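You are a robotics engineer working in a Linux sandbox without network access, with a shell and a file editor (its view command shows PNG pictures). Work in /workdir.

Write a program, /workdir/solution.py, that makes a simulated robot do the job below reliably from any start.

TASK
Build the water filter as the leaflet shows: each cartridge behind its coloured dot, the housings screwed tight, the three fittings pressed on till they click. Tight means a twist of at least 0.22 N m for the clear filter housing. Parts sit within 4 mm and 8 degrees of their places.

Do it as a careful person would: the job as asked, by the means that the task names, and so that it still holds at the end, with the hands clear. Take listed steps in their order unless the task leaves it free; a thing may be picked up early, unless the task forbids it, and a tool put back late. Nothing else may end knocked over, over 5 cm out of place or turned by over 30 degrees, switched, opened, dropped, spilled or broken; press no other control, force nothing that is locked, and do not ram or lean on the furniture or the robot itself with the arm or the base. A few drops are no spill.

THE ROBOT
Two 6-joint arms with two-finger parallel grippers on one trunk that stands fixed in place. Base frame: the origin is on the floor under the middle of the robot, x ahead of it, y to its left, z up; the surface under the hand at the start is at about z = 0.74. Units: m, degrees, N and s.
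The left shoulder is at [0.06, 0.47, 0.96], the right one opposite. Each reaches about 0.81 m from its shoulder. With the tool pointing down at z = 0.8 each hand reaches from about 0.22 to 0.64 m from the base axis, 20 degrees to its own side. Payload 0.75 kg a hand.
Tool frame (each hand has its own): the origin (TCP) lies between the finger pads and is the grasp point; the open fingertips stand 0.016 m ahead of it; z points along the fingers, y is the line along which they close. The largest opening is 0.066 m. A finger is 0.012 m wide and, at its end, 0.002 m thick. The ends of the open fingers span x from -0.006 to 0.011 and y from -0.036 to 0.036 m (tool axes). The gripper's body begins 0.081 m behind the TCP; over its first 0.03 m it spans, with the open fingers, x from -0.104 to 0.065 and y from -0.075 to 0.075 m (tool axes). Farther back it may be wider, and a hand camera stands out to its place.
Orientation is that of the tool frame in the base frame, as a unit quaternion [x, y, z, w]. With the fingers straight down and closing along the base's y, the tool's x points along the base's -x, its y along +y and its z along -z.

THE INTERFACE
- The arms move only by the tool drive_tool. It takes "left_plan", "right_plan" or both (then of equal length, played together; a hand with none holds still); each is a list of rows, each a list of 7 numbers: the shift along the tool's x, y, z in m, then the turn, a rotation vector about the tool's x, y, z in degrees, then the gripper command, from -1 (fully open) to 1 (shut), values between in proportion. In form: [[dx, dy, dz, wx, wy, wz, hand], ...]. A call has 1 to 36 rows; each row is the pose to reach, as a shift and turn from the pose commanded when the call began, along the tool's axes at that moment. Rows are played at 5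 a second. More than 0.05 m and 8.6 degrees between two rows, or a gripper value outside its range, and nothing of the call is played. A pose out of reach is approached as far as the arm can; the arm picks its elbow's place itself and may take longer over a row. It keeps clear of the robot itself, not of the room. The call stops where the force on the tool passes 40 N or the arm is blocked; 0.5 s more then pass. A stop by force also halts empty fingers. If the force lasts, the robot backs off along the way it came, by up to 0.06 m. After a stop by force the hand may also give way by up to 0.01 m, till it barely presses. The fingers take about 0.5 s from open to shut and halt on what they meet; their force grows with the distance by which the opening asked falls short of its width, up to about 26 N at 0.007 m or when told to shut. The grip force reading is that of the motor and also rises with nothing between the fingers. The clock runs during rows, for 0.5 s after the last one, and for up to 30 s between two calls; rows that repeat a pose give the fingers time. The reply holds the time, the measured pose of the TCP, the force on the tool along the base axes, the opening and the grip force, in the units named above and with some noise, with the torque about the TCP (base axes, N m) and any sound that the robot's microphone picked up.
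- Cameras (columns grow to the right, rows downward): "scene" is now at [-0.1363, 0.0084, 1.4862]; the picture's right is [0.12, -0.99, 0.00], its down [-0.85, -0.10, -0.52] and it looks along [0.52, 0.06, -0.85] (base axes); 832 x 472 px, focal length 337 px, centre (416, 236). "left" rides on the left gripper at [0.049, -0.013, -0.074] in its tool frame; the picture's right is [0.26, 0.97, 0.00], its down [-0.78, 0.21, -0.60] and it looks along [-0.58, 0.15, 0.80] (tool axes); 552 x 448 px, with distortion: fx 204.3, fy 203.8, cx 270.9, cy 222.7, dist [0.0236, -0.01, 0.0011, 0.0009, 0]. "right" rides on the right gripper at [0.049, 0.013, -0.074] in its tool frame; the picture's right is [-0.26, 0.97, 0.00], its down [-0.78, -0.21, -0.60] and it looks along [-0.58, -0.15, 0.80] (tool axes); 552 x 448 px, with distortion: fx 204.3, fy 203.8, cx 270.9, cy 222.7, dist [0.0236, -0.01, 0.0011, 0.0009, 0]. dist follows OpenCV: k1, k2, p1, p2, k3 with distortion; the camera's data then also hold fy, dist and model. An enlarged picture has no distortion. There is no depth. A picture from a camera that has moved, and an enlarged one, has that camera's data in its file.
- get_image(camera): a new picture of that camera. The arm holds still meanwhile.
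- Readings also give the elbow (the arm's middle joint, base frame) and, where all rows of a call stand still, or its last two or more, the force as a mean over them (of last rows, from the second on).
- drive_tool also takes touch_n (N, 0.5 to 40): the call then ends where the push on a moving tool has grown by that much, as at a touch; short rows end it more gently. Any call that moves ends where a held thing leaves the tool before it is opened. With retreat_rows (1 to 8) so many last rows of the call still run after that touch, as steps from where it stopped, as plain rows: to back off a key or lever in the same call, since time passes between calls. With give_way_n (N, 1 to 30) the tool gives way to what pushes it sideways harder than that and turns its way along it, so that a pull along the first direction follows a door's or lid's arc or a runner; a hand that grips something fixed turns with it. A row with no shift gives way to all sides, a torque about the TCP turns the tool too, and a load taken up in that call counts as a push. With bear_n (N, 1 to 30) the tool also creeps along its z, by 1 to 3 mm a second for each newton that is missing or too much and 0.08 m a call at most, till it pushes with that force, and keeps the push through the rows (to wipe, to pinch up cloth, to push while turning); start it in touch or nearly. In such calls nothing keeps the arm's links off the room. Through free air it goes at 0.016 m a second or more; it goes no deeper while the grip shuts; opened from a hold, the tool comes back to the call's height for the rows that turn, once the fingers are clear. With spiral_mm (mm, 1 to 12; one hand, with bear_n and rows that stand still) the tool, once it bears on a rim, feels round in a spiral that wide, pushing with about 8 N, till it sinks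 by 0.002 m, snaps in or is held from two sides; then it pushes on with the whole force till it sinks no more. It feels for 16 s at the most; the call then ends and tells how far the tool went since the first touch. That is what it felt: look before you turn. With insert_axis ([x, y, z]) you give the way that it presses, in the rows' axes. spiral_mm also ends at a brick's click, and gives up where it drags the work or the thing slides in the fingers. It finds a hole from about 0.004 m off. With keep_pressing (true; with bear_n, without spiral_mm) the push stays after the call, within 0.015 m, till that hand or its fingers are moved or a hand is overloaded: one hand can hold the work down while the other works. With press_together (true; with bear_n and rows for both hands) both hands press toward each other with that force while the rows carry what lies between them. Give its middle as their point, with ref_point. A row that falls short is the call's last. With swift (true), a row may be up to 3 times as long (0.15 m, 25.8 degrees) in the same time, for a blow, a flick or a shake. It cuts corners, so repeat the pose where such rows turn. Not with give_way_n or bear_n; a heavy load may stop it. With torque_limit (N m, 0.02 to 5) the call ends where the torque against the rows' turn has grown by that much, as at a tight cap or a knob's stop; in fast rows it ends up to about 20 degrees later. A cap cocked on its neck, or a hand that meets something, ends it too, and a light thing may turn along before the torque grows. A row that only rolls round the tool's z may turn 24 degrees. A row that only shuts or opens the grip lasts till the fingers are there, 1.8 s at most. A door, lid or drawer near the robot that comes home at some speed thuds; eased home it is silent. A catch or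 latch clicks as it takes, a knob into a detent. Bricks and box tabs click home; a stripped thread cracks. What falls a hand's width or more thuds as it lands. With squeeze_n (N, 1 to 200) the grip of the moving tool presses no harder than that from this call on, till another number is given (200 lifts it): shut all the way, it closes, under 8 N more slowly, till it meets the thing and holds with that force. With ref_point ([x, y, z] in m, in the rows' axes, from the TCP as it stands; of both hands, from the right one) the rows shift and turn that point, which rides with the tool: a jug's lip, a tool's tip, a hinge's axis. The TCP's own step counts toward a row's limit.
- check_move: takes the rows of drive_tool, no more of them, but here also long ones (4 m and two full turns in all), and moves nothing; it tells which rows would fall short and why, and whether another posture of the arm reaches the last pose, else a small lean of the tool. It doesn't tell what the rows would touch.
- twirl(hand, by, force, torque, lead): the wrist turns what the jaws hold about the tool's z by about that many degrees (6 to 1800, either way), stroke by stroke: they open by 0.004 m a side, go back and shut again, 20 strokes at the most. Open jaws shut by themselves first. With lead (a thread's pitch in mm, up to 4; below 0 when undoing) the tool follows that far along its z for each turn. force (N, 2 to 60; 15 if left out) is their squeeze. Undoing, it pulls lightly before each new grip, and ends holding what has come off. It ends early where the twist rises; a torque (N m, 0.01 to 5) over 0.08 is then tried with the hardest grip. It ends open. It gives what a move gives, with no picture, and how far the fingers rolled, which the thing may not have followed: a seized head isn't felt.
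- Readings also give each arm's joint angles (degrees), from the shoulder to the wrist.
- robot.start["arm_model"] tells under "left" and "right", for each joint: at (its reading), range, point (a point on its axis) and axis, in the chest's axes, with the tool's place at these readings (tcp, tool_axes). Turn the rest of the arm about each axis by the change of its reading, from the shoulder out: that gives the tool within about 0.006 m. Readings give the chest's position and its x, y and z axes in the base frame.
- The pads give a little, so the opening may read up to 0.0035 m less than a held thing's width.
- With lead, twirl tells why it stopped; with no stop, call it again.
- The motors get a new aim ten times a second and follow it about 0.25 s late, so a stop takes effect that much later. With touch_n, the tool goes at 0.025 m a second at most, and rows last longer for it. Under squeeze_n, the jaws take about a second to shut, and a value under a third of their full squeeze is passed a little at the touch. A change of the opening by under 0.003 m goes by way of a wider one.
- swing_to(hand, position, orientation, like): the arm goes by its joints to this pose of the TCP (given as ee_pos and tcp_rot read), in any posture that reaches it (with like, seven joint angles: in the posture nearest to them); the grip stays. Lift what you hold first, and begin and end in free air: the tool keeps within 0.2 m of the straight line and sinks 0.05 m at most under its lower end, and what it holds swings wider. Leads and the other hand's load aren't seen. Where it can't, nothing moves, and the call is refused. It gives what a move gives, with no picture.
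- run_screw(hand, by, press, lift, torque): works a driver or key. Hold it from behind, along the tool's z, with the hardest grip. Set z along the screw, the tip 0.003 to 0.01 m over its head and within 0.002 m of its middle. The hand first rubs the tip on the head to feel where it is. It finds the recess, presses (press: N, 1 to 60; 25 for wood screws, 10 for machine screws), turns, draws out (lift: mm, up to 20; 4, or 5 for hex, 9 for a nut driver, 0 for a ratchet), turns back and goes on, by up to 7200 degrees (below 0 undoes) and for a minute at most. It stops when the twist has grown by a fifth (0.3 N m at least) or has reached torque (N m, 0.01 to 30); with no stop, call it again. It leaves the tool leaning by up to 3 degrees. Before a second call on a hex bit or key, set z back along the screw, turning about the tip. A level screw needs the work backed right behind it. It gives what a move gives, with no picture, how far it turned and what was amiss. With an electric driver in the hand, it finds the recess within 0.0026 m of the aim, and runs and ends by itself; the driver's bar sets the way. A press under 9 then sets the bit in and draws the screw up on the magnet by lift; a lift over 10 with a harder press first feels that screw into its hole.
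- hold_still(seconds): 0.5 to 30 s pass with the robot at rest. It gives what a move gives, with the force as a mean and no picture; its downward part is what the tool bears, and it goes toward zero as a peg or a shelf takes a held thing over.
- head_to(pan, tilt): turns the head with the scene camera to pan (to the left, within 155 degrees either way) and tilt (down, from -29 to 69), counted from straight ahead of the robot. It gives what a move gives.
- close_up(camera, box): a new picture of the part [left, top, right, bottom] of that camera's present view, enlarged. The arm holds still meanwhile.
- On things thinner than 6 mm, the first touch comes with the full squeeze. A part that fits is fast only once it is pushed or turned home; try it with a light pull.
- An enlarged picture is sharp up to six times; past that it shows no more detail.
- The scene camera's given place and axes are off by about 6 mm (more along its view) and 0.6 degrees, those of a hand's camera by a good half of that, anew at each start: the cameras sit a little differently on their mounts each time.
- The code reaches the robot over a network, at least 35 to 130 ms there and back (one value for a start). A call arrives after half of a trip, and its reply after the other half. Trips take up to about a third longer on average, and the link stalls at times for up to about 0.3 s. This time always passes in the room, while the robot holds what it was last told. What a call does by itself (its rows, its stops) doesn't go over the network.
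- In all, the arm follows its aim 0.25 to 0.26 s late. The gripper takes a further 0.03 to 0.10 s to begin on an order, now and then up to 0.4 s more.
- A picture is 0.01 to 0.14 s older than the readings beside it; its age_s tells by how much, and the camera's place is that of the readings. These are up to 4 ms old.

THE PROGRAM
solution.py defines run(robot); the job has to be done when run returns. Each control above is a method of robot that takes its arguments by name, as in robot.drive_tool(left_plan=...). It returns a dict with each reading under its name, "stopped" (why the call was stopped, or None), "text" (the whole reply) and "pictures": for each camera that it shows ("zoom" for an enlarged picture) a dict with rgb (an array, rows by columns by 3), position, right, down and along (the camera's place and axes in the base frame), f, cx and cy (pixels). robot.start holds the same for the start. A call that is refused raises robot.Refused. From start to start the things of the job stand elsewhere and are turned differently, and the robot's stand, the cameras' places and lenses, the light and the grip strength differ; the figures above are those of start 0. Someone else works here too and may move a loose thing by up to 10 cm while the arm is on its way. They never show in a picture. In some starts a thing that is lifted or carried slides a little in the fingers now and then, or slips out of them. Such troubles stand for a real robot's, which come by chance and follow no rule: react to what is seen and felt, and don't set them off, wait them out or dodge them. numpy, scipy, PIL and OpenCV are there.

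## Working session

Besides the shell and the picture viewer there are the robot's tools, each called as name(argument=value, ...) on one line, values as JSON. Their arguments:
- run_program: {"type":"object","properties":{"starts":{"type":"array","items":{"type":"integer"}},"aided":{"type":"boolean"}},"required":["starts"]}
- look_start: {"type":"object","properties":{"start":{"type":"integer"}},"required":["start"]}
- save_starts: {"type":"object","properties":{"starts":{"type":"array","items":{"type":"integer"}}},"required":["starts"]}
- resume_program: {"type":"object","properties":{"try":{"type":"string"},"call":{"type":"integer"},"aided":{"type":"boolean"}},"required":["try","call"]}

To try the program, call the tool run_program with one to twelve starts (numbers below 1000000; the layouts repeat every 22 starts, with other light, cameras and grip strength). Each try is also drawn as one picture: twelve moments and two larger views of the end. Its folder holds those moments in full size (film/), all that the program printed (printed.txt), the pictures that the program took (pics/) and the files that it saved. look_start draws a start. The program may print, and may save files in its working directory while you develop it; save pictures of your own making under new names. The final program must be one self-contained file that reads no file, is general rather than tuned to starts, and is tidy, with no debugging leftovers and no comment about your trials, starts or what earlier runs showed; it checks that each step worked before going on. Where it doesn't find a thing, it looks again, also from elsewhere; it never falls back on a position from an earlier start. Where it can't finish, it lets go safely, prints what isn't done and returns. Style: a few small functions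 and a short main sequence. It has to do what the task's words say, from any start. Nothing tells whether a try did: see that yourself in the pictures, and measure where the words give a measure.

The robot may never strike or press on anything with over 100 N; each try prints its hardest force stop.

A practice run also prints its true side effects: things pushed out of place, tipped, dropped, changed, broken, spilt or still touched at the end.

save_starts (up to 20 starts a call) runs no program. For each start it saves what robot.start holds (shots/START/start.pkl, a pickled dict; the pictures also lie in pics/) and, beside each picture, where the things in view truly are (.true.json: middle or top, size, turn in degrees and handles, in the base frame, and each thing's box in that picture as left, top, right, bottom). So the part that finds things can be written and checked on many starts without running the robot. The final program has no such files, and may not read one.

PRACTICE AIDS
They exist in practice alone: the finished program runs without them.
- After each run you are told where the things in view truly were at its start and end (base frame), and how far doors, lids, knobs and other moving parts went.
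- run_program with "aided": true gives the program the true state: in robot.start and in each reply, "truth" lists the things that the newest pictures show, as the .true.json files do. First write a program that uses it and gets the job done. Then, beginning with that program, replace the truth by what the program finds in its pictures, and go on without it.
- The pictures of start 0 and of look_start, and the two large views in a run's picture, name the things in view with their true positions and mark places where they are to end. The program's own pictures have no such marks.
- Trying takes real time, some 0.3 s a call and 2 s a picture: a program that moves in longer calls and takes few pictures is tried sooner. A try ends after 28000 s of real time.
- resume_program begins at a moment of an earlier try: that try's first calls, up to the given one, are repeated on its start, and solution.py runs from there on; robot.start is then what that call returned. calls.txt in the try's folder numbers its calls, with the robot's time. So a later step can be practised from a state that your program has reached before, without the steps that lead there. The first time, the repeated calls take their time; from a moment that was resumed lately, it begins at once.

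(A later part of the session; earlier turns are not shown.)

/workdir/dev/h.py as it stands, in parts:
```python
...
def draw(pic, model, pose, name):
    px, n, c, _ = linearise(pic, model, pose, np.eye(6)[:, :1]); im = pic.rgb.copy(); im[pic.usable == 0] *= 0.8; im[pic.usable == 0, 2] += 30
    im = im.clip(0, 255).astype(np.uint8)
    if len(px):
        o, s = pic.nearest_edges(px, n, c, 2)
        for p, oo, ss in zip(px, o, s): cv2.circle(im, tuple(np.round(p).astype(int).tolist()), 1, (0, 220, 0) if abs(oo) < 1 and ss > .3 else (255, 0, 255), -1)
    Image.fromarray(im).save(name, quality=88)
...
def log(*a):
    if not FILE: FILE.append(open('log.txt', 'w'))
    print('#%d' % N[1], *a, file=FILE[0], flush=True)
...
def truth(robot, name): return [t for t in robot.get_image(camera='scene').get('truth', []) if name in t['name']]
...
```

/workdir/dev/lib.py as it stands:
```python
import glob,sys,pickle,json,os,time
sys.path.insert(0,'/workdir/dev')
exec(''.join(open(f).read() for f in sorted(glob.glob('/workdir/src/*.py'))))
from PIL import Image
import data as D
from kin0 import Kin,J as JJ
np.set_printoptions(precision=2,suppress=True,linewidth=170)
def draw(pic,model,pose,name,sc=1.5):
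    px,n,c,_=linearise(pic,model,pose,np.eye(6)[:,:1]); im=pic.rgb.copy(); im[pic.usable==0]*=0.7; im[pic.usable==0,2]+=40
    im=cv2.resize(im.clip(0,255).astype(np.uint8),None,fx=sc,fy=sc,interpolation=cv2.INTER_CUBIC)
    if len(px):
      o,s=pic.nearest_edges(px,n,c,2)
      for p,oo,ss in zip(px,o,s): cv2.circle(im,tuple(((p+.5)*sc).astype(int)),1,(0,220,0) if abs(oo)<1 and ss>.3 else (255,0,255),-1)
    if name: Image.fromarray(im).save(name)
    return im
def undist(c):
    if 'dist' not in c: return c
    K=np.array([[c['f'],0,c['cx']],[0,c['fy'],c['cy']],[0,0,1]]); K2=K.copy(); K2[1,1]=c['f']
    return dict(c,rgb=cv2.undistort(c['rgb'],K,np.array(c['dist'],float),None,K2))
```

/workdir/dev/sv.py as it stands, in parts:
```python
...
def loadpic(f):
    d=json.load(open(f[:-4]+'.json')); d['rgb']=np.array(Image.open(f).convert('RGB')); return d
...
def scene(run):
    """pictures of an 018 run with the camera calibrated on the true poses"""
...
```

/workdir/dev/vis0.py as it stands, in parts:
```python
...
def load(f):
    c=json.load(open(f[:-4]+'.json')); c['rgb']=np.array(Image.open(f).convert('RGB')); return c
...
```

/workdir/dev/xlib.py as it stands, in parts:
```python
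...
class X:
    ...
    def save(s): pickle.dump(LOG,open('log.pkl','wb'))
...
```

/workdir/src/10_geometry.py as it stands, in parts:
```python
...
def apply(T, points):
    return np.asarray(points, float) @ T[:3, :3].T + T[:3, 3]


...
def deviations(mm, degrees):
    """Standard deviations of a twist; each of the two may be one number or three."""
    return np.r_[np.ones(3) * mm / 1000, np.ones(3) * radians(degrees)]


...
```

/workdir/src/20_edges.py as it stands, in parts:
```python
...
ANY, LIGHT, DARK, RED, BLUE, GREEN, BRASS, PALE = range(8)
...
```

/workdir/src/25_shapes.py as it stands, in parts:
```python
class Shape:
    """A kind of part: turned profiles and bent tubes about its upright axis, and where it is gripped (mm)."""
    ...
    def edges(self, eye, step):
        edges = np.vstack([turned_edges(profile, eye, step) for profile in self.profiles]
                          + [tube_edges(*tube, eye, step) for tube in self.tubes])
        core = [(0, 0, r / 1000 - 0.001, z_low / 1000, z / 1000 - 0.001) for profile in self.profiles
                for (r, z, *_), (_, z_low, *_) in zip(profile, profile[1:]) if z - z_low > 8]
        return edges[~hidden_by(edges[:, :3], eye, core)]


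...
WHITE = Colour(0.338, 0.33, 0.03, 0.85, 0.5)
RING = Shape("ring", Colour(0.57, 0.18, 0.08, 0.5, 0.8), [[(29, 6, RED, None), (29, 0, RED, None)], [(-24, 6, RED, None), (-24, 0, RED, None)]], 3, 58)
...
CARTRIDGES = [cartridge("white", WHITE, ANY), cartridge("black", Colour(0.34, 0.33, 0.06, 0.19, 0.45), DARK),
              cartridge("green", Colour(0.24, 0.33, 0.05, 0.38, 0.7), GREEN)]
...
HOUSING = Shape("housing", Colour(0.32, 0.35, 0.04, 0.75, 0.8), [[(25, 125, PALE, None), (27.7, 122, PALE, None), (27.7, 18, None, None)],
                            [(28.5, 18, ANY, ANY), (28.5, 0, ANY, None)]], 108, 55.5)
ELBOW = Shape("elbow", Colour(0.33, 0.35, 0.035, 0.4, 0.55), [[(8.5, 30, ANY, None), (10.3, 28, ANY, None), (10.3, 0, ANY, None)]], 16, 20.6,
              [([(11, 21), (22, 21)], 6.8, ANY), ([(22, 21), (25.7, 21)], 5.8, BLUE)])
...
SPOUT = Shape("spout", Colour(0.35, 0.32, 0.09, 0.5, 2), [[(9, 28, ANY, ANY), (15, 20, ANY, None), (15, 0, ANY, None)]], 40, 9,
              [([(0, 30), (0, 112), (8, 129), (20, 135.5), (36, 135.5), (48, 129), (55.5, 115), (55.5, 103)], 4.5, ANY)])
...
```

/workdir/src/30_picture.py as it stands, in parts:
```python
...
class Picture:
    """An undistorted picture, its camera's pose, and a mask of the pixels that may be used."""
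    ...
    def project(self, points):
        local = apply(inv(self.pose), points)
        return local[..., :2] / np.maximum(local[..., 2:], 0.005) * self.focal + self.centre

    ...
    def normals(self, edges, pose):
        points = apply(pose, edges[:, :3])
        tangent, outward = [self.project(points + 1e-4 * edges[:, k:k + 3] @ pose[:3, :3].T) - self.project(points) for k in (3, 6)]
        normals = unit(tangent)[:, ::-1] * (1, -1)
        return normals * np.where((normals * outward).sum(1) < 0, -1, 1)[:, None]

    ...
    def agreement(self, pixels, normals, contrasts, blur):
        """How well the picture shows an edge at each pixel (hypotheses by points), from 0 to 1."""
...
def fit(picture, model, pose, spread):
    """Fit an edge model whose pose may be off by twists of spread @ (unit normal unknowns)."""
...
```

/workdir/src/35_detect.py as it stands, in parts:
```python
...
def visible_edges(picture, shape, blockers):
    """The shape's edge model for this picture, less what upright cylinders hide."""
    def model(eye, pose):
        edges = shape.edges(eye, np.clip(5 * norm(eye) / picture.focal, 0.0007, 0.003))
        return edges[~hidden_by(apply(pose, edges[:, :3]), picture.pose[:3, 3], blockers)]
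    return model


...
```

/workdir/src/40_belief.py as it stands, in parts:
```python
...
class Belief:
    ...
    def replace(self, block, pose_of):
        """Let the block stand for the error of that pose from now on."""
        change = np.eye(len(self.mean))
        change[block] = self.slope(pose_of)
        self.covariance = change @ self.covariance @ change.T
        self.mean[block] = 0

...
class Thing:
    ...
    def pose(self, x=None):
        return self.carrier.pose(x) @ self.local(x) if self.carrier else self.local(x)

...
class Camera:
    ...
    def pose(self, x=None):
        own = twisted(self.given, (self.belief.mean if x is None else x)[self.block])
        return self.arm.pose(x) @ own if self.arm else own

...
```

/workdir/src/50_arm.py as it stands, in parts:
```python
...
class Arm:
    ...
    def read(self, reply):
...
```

run_program(starts=[49,54], aided=true)

```text
start 49: the program ran to its end; ended at 301 s after 210 calls; force stops 0; side effects: none; picture: runs/019_start49/film.png
truly, at the start (base frame, m): water filter base middle [0.545, 0.01, 0.767], turned -90.0 degrees; orange sealing ring middle [0.648, 0.286, 0.743], turned -13.0 degrees; white cartridge middle [0.576, 0.224, 0.79], turned -8.0 degrees; blue end piece middle [0.33, 0.115, 0.746], turned 70.0 degrees; orange sealing ring middle [0.432, -0.069, 0.743], turned -24.0 degrees; black cartridge middle [0.386, 0.155, 0.79], turned 72.0 degrees; blue end piece middle [0.333, 0.248, 0.746], turned -24.0 degrees; orange sealing ring middle [0.333, -0.09, 0.743], turned -24.0 degrees; green cartridge middle [0.576, 0.282, 0.79], turned 112.0 degrees; blue end piece middle [0.501, -0.188, 0.746], turned -1.0 degrees; clear filter housing middle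 [0.575, -0.175, 0.802], turned -111.0 degrees; clear filter housing middle [0.585, -0.276, 0.802], turned 78.0 degrees; clear filter housing middle [0.434, -0.163, 0.802], turned 82.0 degrees; grey inlet elbow middle [0.422, 0.043, 0.755], turned -98.0 degrees; red flow knob middle [0.437, 0.102, 0.75], turned 13.0 degrees; swan neck spout middle [0.438, -0.285, 0.81], turned -23.0 degrees
truly, at the end (base frame, m): water filter base middle [0.545, 0.01, 0.767], turned -90.0 degrees; orange sealing ring middle [0.648, 0.286, 0.743], turned -13.0 degrees; white cartridge middle [0.576, 0.224, 0.79], turned -8.0 degrees; blue end piece middle [0.33, 0.115, 0.746], turned 70.0 degrees; orange sealing ring middle [0.432, -0.069, 0.743], turned -24.0 degrees; black cartridge middle [0.386, 0.155, 0.79], turned 72.0 degrees; blue end piece middle [0.333, 0.248, 0.746], turned -24.0 degrees; orange sealing ring middle [0.333, -0.09, 0.743], turned -24.0 degrees; green cartridge middle [0.576, 0.282, 0.79], turned 112.0 degrees; blue end piece middle [0.501, -0.188, 0.746], turned -1.0 degrees; clear filter housing middle [0.575, -0.175, 0.802], turned -111.0 degrees; clear filter housing middle [0.585, -0.276, 0.802], turned 78.0 degrees; clear filter housing middle [0.434, -0.163, 0.802], turned 82.0 degrees; grey inlet elbow middle [0.422, 0.043, 0.755], turned -98.0 degrees; red flow knob middle [0.437, 0.102, 0.75], turned 13.0 degrees; swan neck spout middle [0.438, -0.285, 0.81], turned -23.0 degrees

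start 54: the program ran to its end; ended at 331 s after 221 calls; force stops 0; side effects: none; picture: runs/019_start54/film.png
truly, at the start (base frame, m): water filter base middle [0.495, -0.09, 0.767], turned -90.0 degrees; orange sealing ring middle [0.635, 0.179, 0.743], turned -137.0 degrees; white cartridge middle [0.538, 0.072, 0.79], turned -173.0 degrees; blue end piece middle [0.404, 0.113, 0.746], turned 2.0 degrees; orange sealing ring middle [0.316, 0.174, 0.743], turned 24.0 degrees; black cartridge middle [0.347, 0.073, 0.79], turned 72.0 degrees; blue end piece middle [0.48, 0.104, 0.746], turned -130.0 degrees; orange sealing ring middle [0.296, -0.021, 0.743], turned 138.0 degrees; green cartridge middle [0.526, 0.178, 0.79], turned 94.0 degrees; blue end piece middle [0.451, -0.264, 0.746], turned -12.0 degrees; clear filter housing middle [0.528, -0.302, 0.802], turned 133.0 degrees; clear filter housing middle [0.403, -0.341, 0.802], turned 97.0 degrees; clear filter housing middle [0.329, -0.246, 0.802], turned 106.0 degrees; grey inlet elbow middle [0.325, -0.133, 0.755], turned 108.0 degrees; red flow knob middle [0.366, -0.059, 0.75], turned -3.0 degrees; swan neck spout middle [0.3, -0.345, 0.81], turned -34.0 degrees
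truly, at the end (base frame, m): water filter base middle [0.495, -0.09, 0.767], turned -90.0 degrees; orange sealing ring middle [0.635, 0.179, 0.743], turned -137.0 degrees; white cartridge middle [0.538, 0.072, 0.79], turned -173.0 degrees; blue end piece middle [0.404, 0.113, 0.746], turned 2.0 degrees; orange sealing ring middle [0.316, 0.174, 0.743], turned 24.0 degrees; black cartridge middle [0.347, 0.073, 0.79], turned 72.0 degrees; blue end piece middle [0.48, 0.104, 0.746], turned -130.0 degrees; orange sealing ring middle [0.296, -0.021, 0.743], turned 138.0 degrees; green cartridge middle [0.526, 0.178, 0.79], turned 94.0 degrees; blue end piece middle [0.451, -0.264, 0.746], turned -12.0 degrees; clear filter housing middle [0.528, -0.302, 0.802], turned 133.0 degrees; clear filter housing middle [0.403, -0.341, 0.802], turned 97.0 degrees; clear filter housing middle [0.329, -0.246, 0.802], turned 106.0 degrees; grey inlet elbow middle [0.325, -0.133, 0.755], turned 108.0 degrees; red flow knob middle [0.366, -0.059, 0.75], turned -3.0 degrees; swan neck spout middle [0.3, -0.345, 0.81], turned -34.0 degrees
```

```bash
cd /workdir
cat > dev/pf.py <<'E'
exec(open('dev/sv.py').read())
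def fits(pattern,name):
    out=[]
    for run in sorted(glob.glob(pattern)):
        for f in pickle.load(open(run+'/log.pkl','rb'))[0]:
            if name in f['name']:
                pic=Picture(loadpic('%s/pics/%03d_zoom.png'%(run,f['call'])),f['cam']); pic.usable=np.unpackbits(f['usable'])[:pic.usable.size].reshape(pic.usable.shape); out.append((pic,f))
    return out
def crop(pic,sh,T,size=330):
    im=draw(pic,visible_edges(pic,sh,[]),T,None,2); px=(pic.project(apply(T,sh.hull))*2).clip(0,np.array(im.shape[1::-1])); c=(px.min(0)+px.max(0))/2; w=np.ptp(px,axis=0).max()*1.1
    return cv2.resize(cv2.getRectSubPix(im,(int(w),int(w)),tuple(c.tolist())),(size,size),interpolation=cv2.INTER_AREA)
def sheet(ims,cols=5,name='/tmp/a.jpg'):
    ims=ims+[0*ims[0]]*(-len(ims)%cols); Image.fromarray(np.vstack([np.hstack(ims[k:k+cols]) for k in range(0,len(ims),cols)])).save(name,quality=90)
E
cat > dev/t4.py <<'E'
exec(open('dev/pf.py').read())
ims=[]
for sh,n in ((SPOUT,5),(ELBOW,5),(RING,2),(HOUSING,2),(CARTRIDGES[0],1)):
    F=fits('runs/019*',sh.name); print(sh.name,[round(f['q'],2) for p,f in F])
    ims+=[crop(p,sh,f['pose']) for p,f in F[1::max(len(F)//n//2*2,1)][:n]]
sheet(ims)
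E
python3 dev/t4.py
```

```text
Traceback (most recent call last):
  File "/workdir/dev/t4.py", line 4, in <module>
    F=fits('runs/019*',sh.name); print(sh.name,[round(f['q'],2) for p,f in F])
  File "<string>", line 7, in fits
  File "<string>", line 3, in loadpic
FileNotFoundError: [Errno 2] No such file or directory: 'runs/019_start49/pics/187_zoom.json'
```

View /tmp/a.jpg

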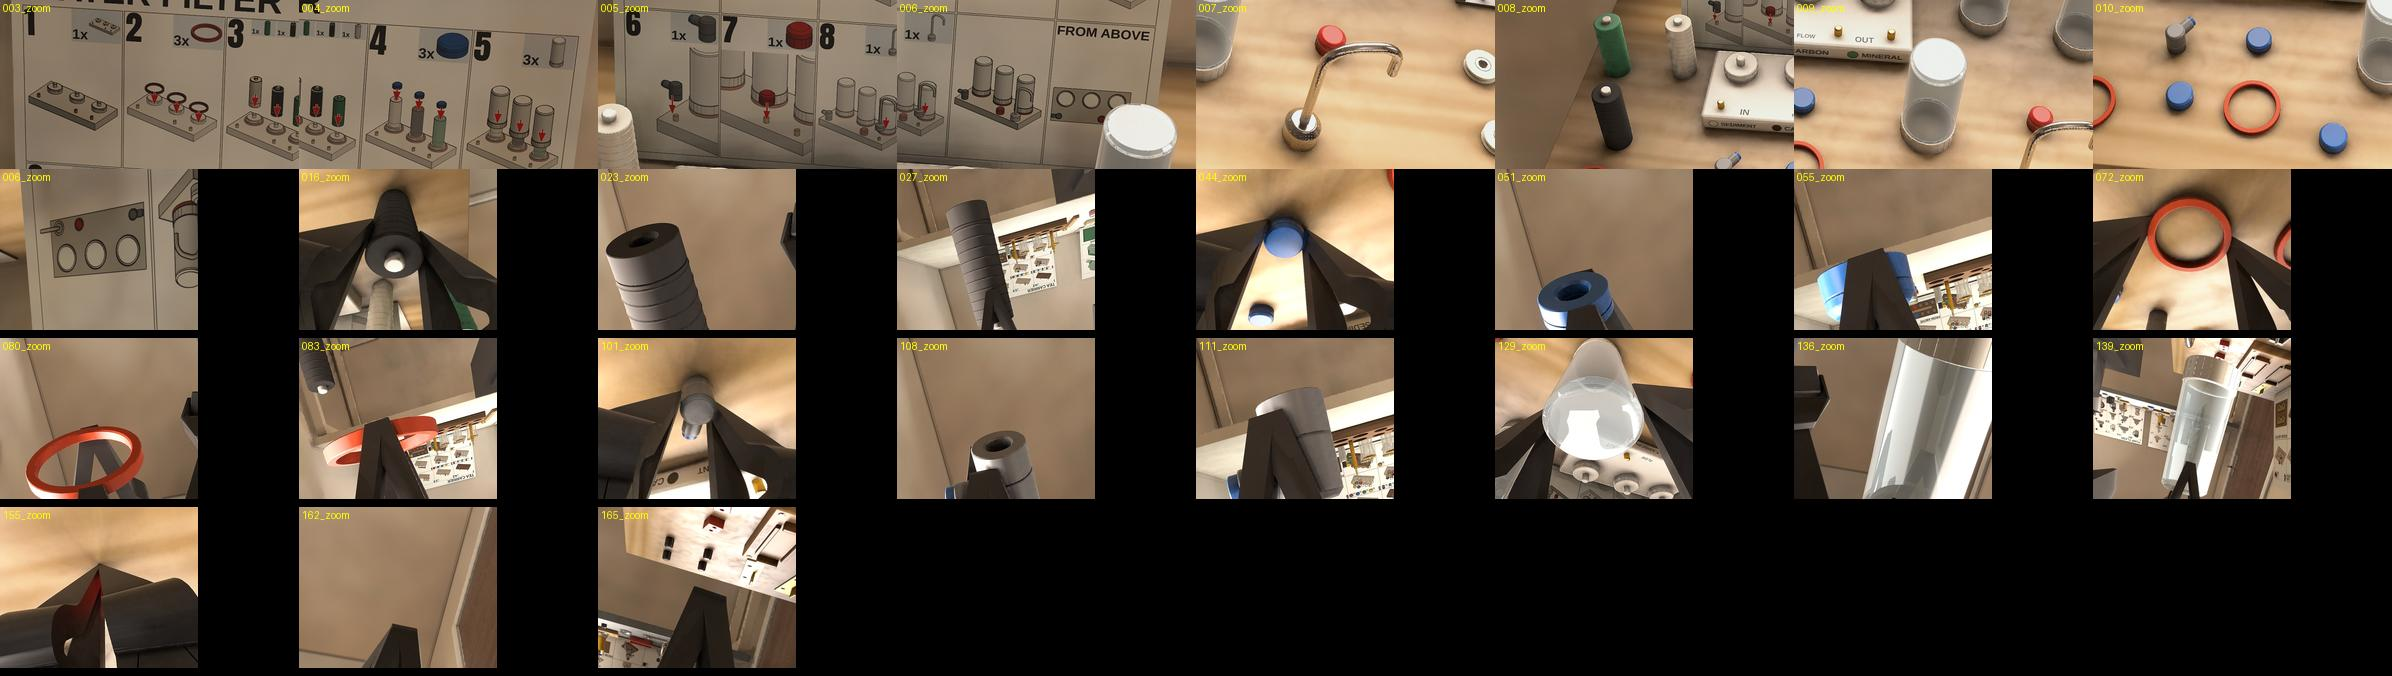

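```bash
cd /workdir && ls runs/019_start49/pics/*.png | xargs -n1 basename | tr '\n' ' ' | cut -c1-500; echo; grep -E "close_up|get_image" runs/019_start49/calls.txt | cut -d' ' -f1 | tr '\n' ' '; ls runs/019_start49/pics/*.png | wc -l; ls runs/019_start49/pics/*.png | tail -3
```

```text
000_left.png 000_right.png 000_scene.png 015_zoom.png 019_zoom.png 020_zoom.png 022_zoom.png 033_zoom.png 037_zoom.png 038_zoom.png 040_zoom.png 045_scene.png 046_scene.png 050_zoom.png 055_zoom.png 060_zoom.png 065_zoom.png 073_zoom.png 078_zoom.png 084_zoom.png 089_zoom.png 097_zoom.png 100_zoom.png 105_zoom.png 108_zoom.png 117_zoom.png 119_zoom.png 124_zoom.png 126_zoom.png 134_zoom.png 136_zoom.png 141_zoom.png 143_zoom.png 151_zoom.png 153_zoom.png 158_zoom.png 160_zoom.png 168_zoom.png 17

13 16 17 19 28 31 32 34 38 39 43 47 51 55 62 66 70 74 81 83 87 90 97 99 103 105 112 114 118 120 127 129 133 135 142 144 148 150 154 156 163 165 172 174 178 180 187 189 193 195 199 201 205 207 57
runs/019_start49/pics/234_zoom.png
runs/019_start49/pics/238_zoom.png
runs/019_start49/pics/241_zoom.png
```

```bash
cd /workdir && python3 - <<'E'
p='dev/pf.py'; s=open(p).read()
s=s.replace("def fits(",'''def picfile(run,call):
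    calls=[int(l.split()[0]) for l in open(run+'/calls.txt') if 'close_up' in l or 'get_image' in l]
    return sorted([f for f in glob.glob(run+'/pics/*.png') if '/000_' not in f],key=lambda f:int(os.path.basename(f).split('_')[0]))[np.searchsorted(calls,call,'right')-1]
def fits(''').replace("loadpic('%s/pics/%03d_zoom.png'%(run,f['call']))","loadpic(picfile(run,f['call']))")
open(p,'w').write(s)
E
python3 dev/t4.py
```

```text
spout [np.float64(0.21), np.float64(0.21), np.float64(0.2), np.float64(0.19), np.float64(0.3), np.float64(0.26), np.float64(0.19), np.float64(0.26), np.float64(0.24), np.float64(0.25), np.float64(0.21), np.float64(0.18), np.float64(0.27), np.float64(0.25), np.float64(0.21), np.float64(0.25)]
elbow [np.float64(0.28), np.float64(0.24), np.float64(0.27), np.float64(0.26), np.float64(0.2), np.float64(0.24), np.float64(0.31), np.float64(0.3), np.float64(0.34), np.float64(0.35), np.float64(0.27), np.float64(0.21), np.float64(0.24), np.float64(0.26), np.float64(0.42), np.float64(0.42)]
ring [np.float64(0.34), np.float64(0.27), np.float64(0.35), np.float64(0.26)]
housing [np.float64(0.5), np.float64(0.48), np.float64(0.61), np.float64(0.56), np.float64(0.46), np.float64(0.42), np.float64(0.52), np.float64(0.45)]
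white cartridge [np.float64(0.46), np.float64(0.49), np.float64(0.4), np.float64(0.48), np.float64(0.34), np.float64(0.32), np.float64(0.41), np.float64(0.42)]
```

View /tmp/a.jpg

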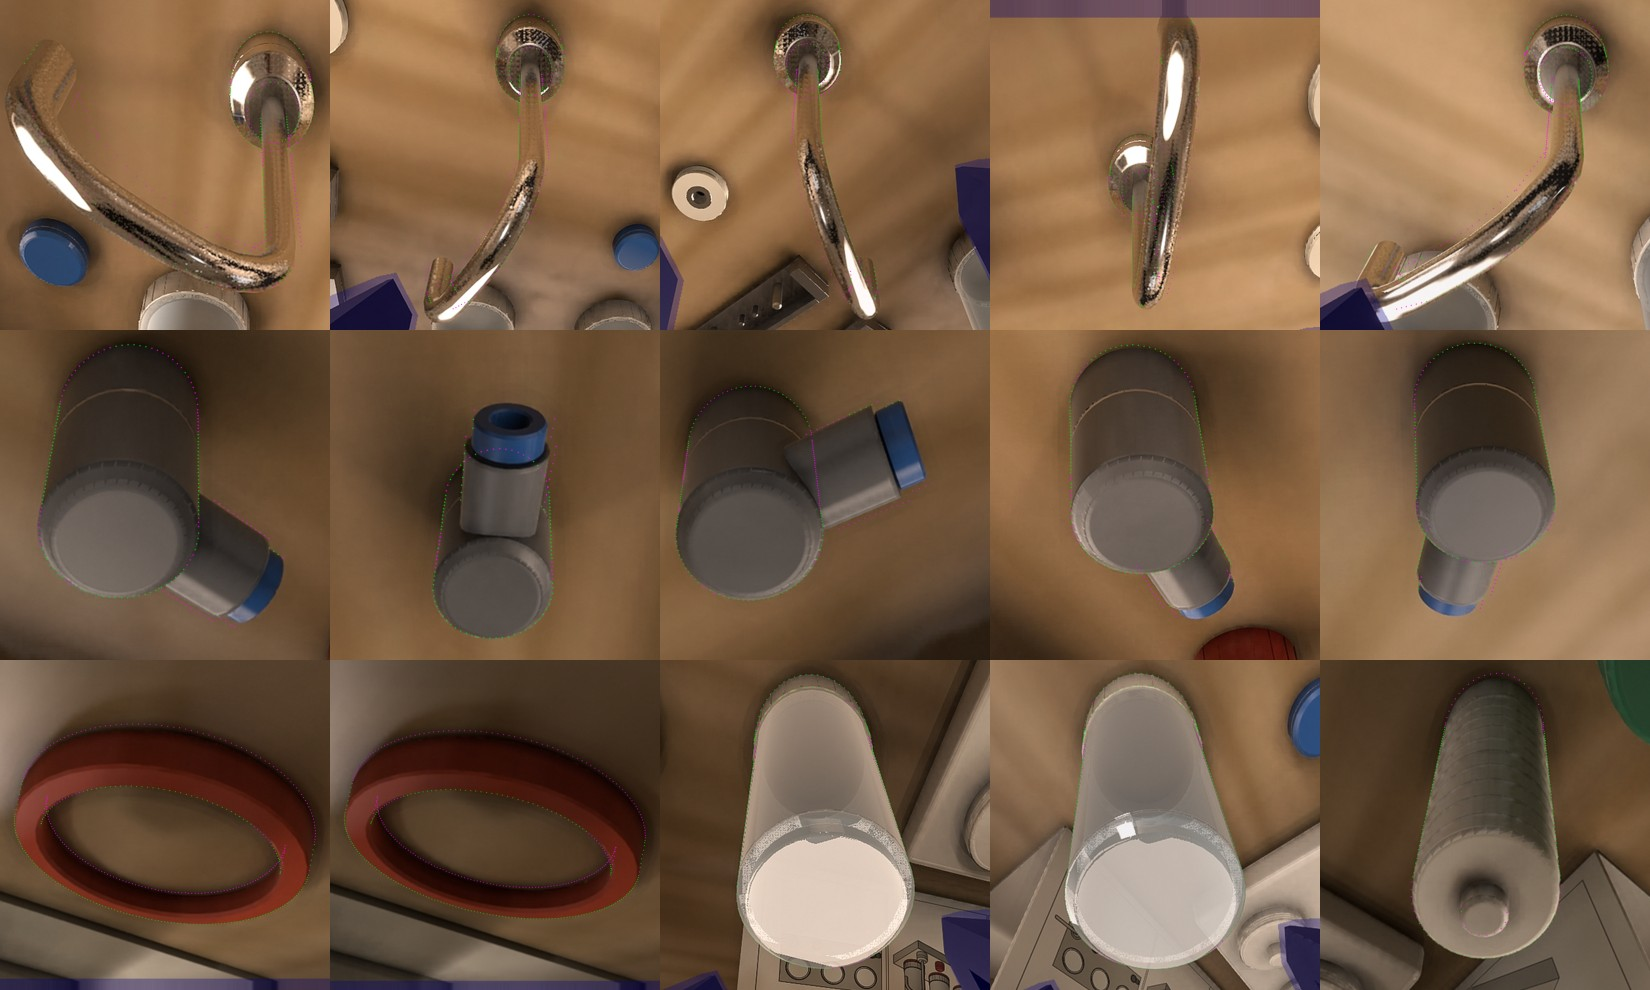

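```bash
cd /workdir && cat > dev/t5.py <<'E'
exec(open('dev/pf.py').read())
C0=WHITE
def spout(p):
    R,zs,rt,zt,rad,x1,z1,x2,z2,x3,z3,x4,z4,x5,z5,z0,xe,ze=p
    return Shape('spout',C0,[[(rt,zt,ANY,ANY),(R,zs,ANY,ANY),(R,0,ANY,None)]],40,9,[([(0,zt+2),(0,z0),(x1,z1),(x2,z2),(x3,z3),(x4,z4),(x5,z5),(xe,ze)],rad,ANY)])
def elbow(p):
    R,zs,rt,zn,rn,xe,rc=p
    return Shape('elbow',C0,[[(rt,30,ANY,None),(R,zs,ANY,None),(R,0,ANY,None)]],16,20,[([(11,zn),(xe,zn)],rn,ANY),([(xe,zn),(25.5,zn)],rc,BLUE)])
def ring(p):
    R,r,c,d=p
    return Shape('ring',C0,[[(R-c,6,RED,None),(R,6-c,RED,None),(R,c,RED,None),(R-c,0,RED,None)],[(-r-d,6,RED,None),(-r,6-d,RED,None),(-r,d,RED,None),(-r-d,0,RED,None)]],3,58)
def knob(p):
    R,zs,rt,H=p
    return Shape('knob',C0,[[(rt,H,RED,None),(R,zs,RED,None),(R,0,RED,None)]],3,58)
def cap(p):
    R,zs,rt,H=p
    return Shape('end piece',C0,[[(rt,H,BLUE,None),(R,zs,BLUE,None),(R,0,BLUE,None)]],3,58)
def housing(p):
    R,zs,rt,Rc,zc=p
    return Shape('housing',C0,[[(rt,125,PALE,None),(R,zs,PALE,None),(R,zc,None,None)],[(Rc,zc,ANY,ANY),(Rc,0,ANY,None)]],3,58)
def cart(p):
    R,zs,rt,H,rn,rnt,zn=p
    return Shape('cartridge',C0,[[(rnt,101,ANY,None),(rn,zn,ANY,None),(rn,H+1,None,None)],[(rt,H,ANY,None),(R,zs,ANY,None),(R,0,ANY,None)]],3,58)
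def scene_views(name):
    out=[]
    for run in RUNS:
        P,C,parts=scene(run)
        for sh,T in [x for x in parts if name in x[0].name][:2]:
            k=max(range(2,8),key=lambda k:np.minimum(*(lambda p:(p.min(),(np.array([832,472])-p).min()))(Picture(P[k],C).project(apply(T,sh.hull)))))
            px=Picture(P[k],C).project(apply(T,sh.hull)); a=(px.min(0)-30).clip(0).astype(int); b=(px.max(0)+30).astype(int)
            d=dict(P[k],rgb=P[k]['rgb'][a[1]:b[1],a[0]:b[0]],cx=P[k]['cx']-a[0],cy=P[k]['cy']-a[1])
            out.append([Picture(d,C),T,np.diag(deviations(np.array([1,1,.01]),np.array([.01,.01,1]))),T])
    return out
def merit(sh,views,blur):
    t=0
    for pic,_,_,T in views:
        e=sh.edges(apply(inv(T),pic.pose[:3,3]),0.001); t+=pic.agreement(pic.project(apply(T,e[:,:3]))[None],pic.normals(e,T),e[:,9].astype(int),blur).mean()
    return t/len(views)
def tune(make,p,steps,hand=True):
    p=np.array(p,float); name=make(p).name; views=scene_views(name)
    if hand: views+=[[pic,f['prior'],np.linalg.cholesky(f['spread']@f['spread'].T+np.diag(deviations(1,.3)**2)),f['pose']] for pic,f in fits('runs/019*',name)[1::2]]
    for st in steps:
        sh=make(p); q=[]
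        for v in views: f=fit(v[0],visible_edges(v[0],sh,[]),v[1],v[2]); v[3]=f.pose; q.append(f.quality)
        blur=2 if st>1 else 1.2; best=merit(sh,views,blur)
        for k in range(len(p)):
            for s in (st,-st):
                while True:
                    r=p.copy(); r[k]+=s; m=merit(make(r),views,blur)
                    if m<=best+1e-5: break
                    p,best=r,m
    print(name,p,'merit %.3f q %.2f'%(best,np.mean(q)),flush=True); return make(p),views
if sys.argv[1]=='a':
    sh,v=tune(spout,[14.5,20,9,28,4.2,4,123,14,133,28,136,42,133,52,123,108,56,103],[3,2,1,.5],False)
    sheet([crop(p,sh,T) for p,_,_,T in v[:10]])
    tune(elbow,[10.3,28,8.5,21,6.8,22,5.8],[.8,.4,.2,.2]); tune(ring,[29,24,1,.5],[.4,.2,.2,.1])
else:
    tune(knob,[12.5,17.5,10,20],[.4,.2,.2,.1]); tune(cap,[14,10,12,12],[.4,.2,.2,.1]); tune(housing,[27.7,122,25,28.5,18],[.4,.2,.2]); tune(cart,[17.3,94,16.3,95,5.2,4.2,100],[.4,.2,.2])
E
export OMP_NUM_THREADS=1; (timeout 550 python3 dev/t5.py b > /tmp/b.txt 2>&1 &) ; timeout 560 python3 dev/t5.py a; cat /tmp/b.txt; python3 -c "
import pickle
print({t['name'][-9:]:t['size'] for t in pickle.load(open('runs/018_start22/truth.pkl','rb')) if t['centre'][1]>-.26})"
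```

```text
spout [ 14.5  14.5  10.   25.    3.2   3.  123.5  14.  133.   30.  139.5  51.  135.   55.5 121.5 114.   56.5 105.5] merit 0.490 q 0.28
elbow [10.3 28.   8.5 21.8  6.8 18.4  5.8] merit 0.426 q 0.37
ring [28.8 24.4  1.   0.7] merit 0.696 q 0.44
knob [12.4 17.7 10.2 20.2] merit 0.572 q 0.33
end piece [14.   9.6 11.9 12. ] merit 0.755 q 0.53
housing [ 27.7 122.   24.8  28.5  17.2] merit 0.603 q 0.46
{'lter base': [0.25, 0.12, 0.055], 'ling ring': [0.058, 0.058, 0.006], 'cartridge': [0.035, 0.035, 0.101], 'end piece': [0.028, 0.028, 0.012], 'r housing': [0.057, 0.057, 0.125], 'let elbow': [0.036, 0.021, 0.03], 'flow knob': [0.025, 0.025, 0.02], 'eck spout': [0.075, 0.03, 0.14]}
```

View /tmp/a.jpg

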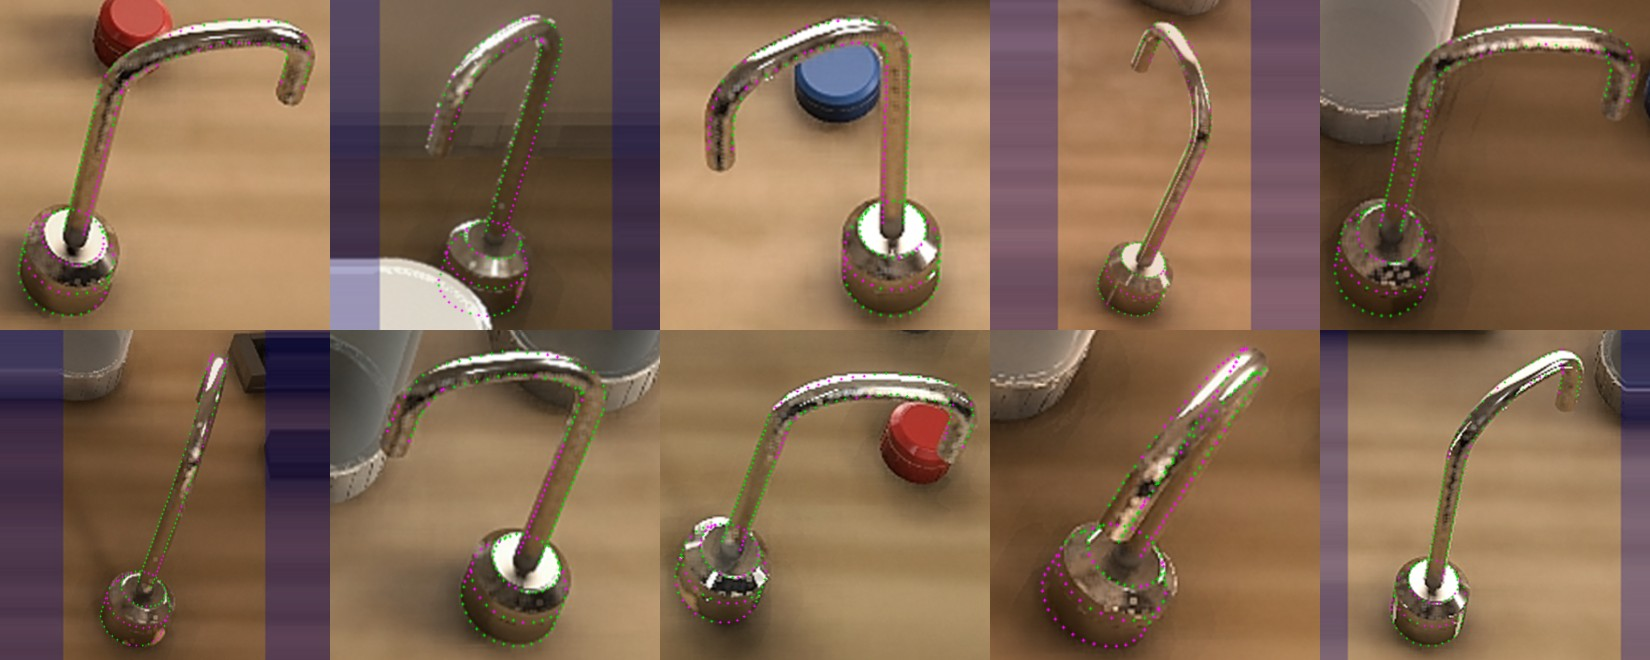

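```bash
sleep 45; tail -1 /tmp/b.txt
```

```text
cartridge [ 17.3  94.   16.3  95.4   5.8   4.2 100. ] merit 0.649 q 0.46
```

```bash
cd /workdir && python3 - <<'E'
s=open('dev/t5.py').read(); s=s[:s.index("if sys.argv[1]")]
s+='''
def spout2(p):
    zs,rt,zt,z0,x1,z1,x2,z2,x3,x4,z4,x5,z5,z6,ze=p
    return Shape('spout',C0,[[(rt,zt,ANY,ANY),(15,zs,ANY,ANY),(15,0,ANY,None)]],40,9,[([(0,zt+2),(0,z0),(x1,z1),(x2,z2),(x3,136),(x4,z4),(x5,z5),(56,z6),(56,ze)],4,ANY)])
sh,v=tune(spout2,[18,9,26,113,3,122,15,132,32,46,133,54,125,116,103],[2,1.1,1,.5])
sheet([crop(p,sh,T) for p,_,_,T in v[12:22]])
'''
open('dev/t6.py','w').write(s)
E
timeout 570 python3 dev/t6.py
```

```text
spout [ 19.6   9.5  24.1 111.    3.  122.1  12.  132.   26.9  51.  133.   54.5 124.5 119.  102. ] merit 0.480 q 0.33
```

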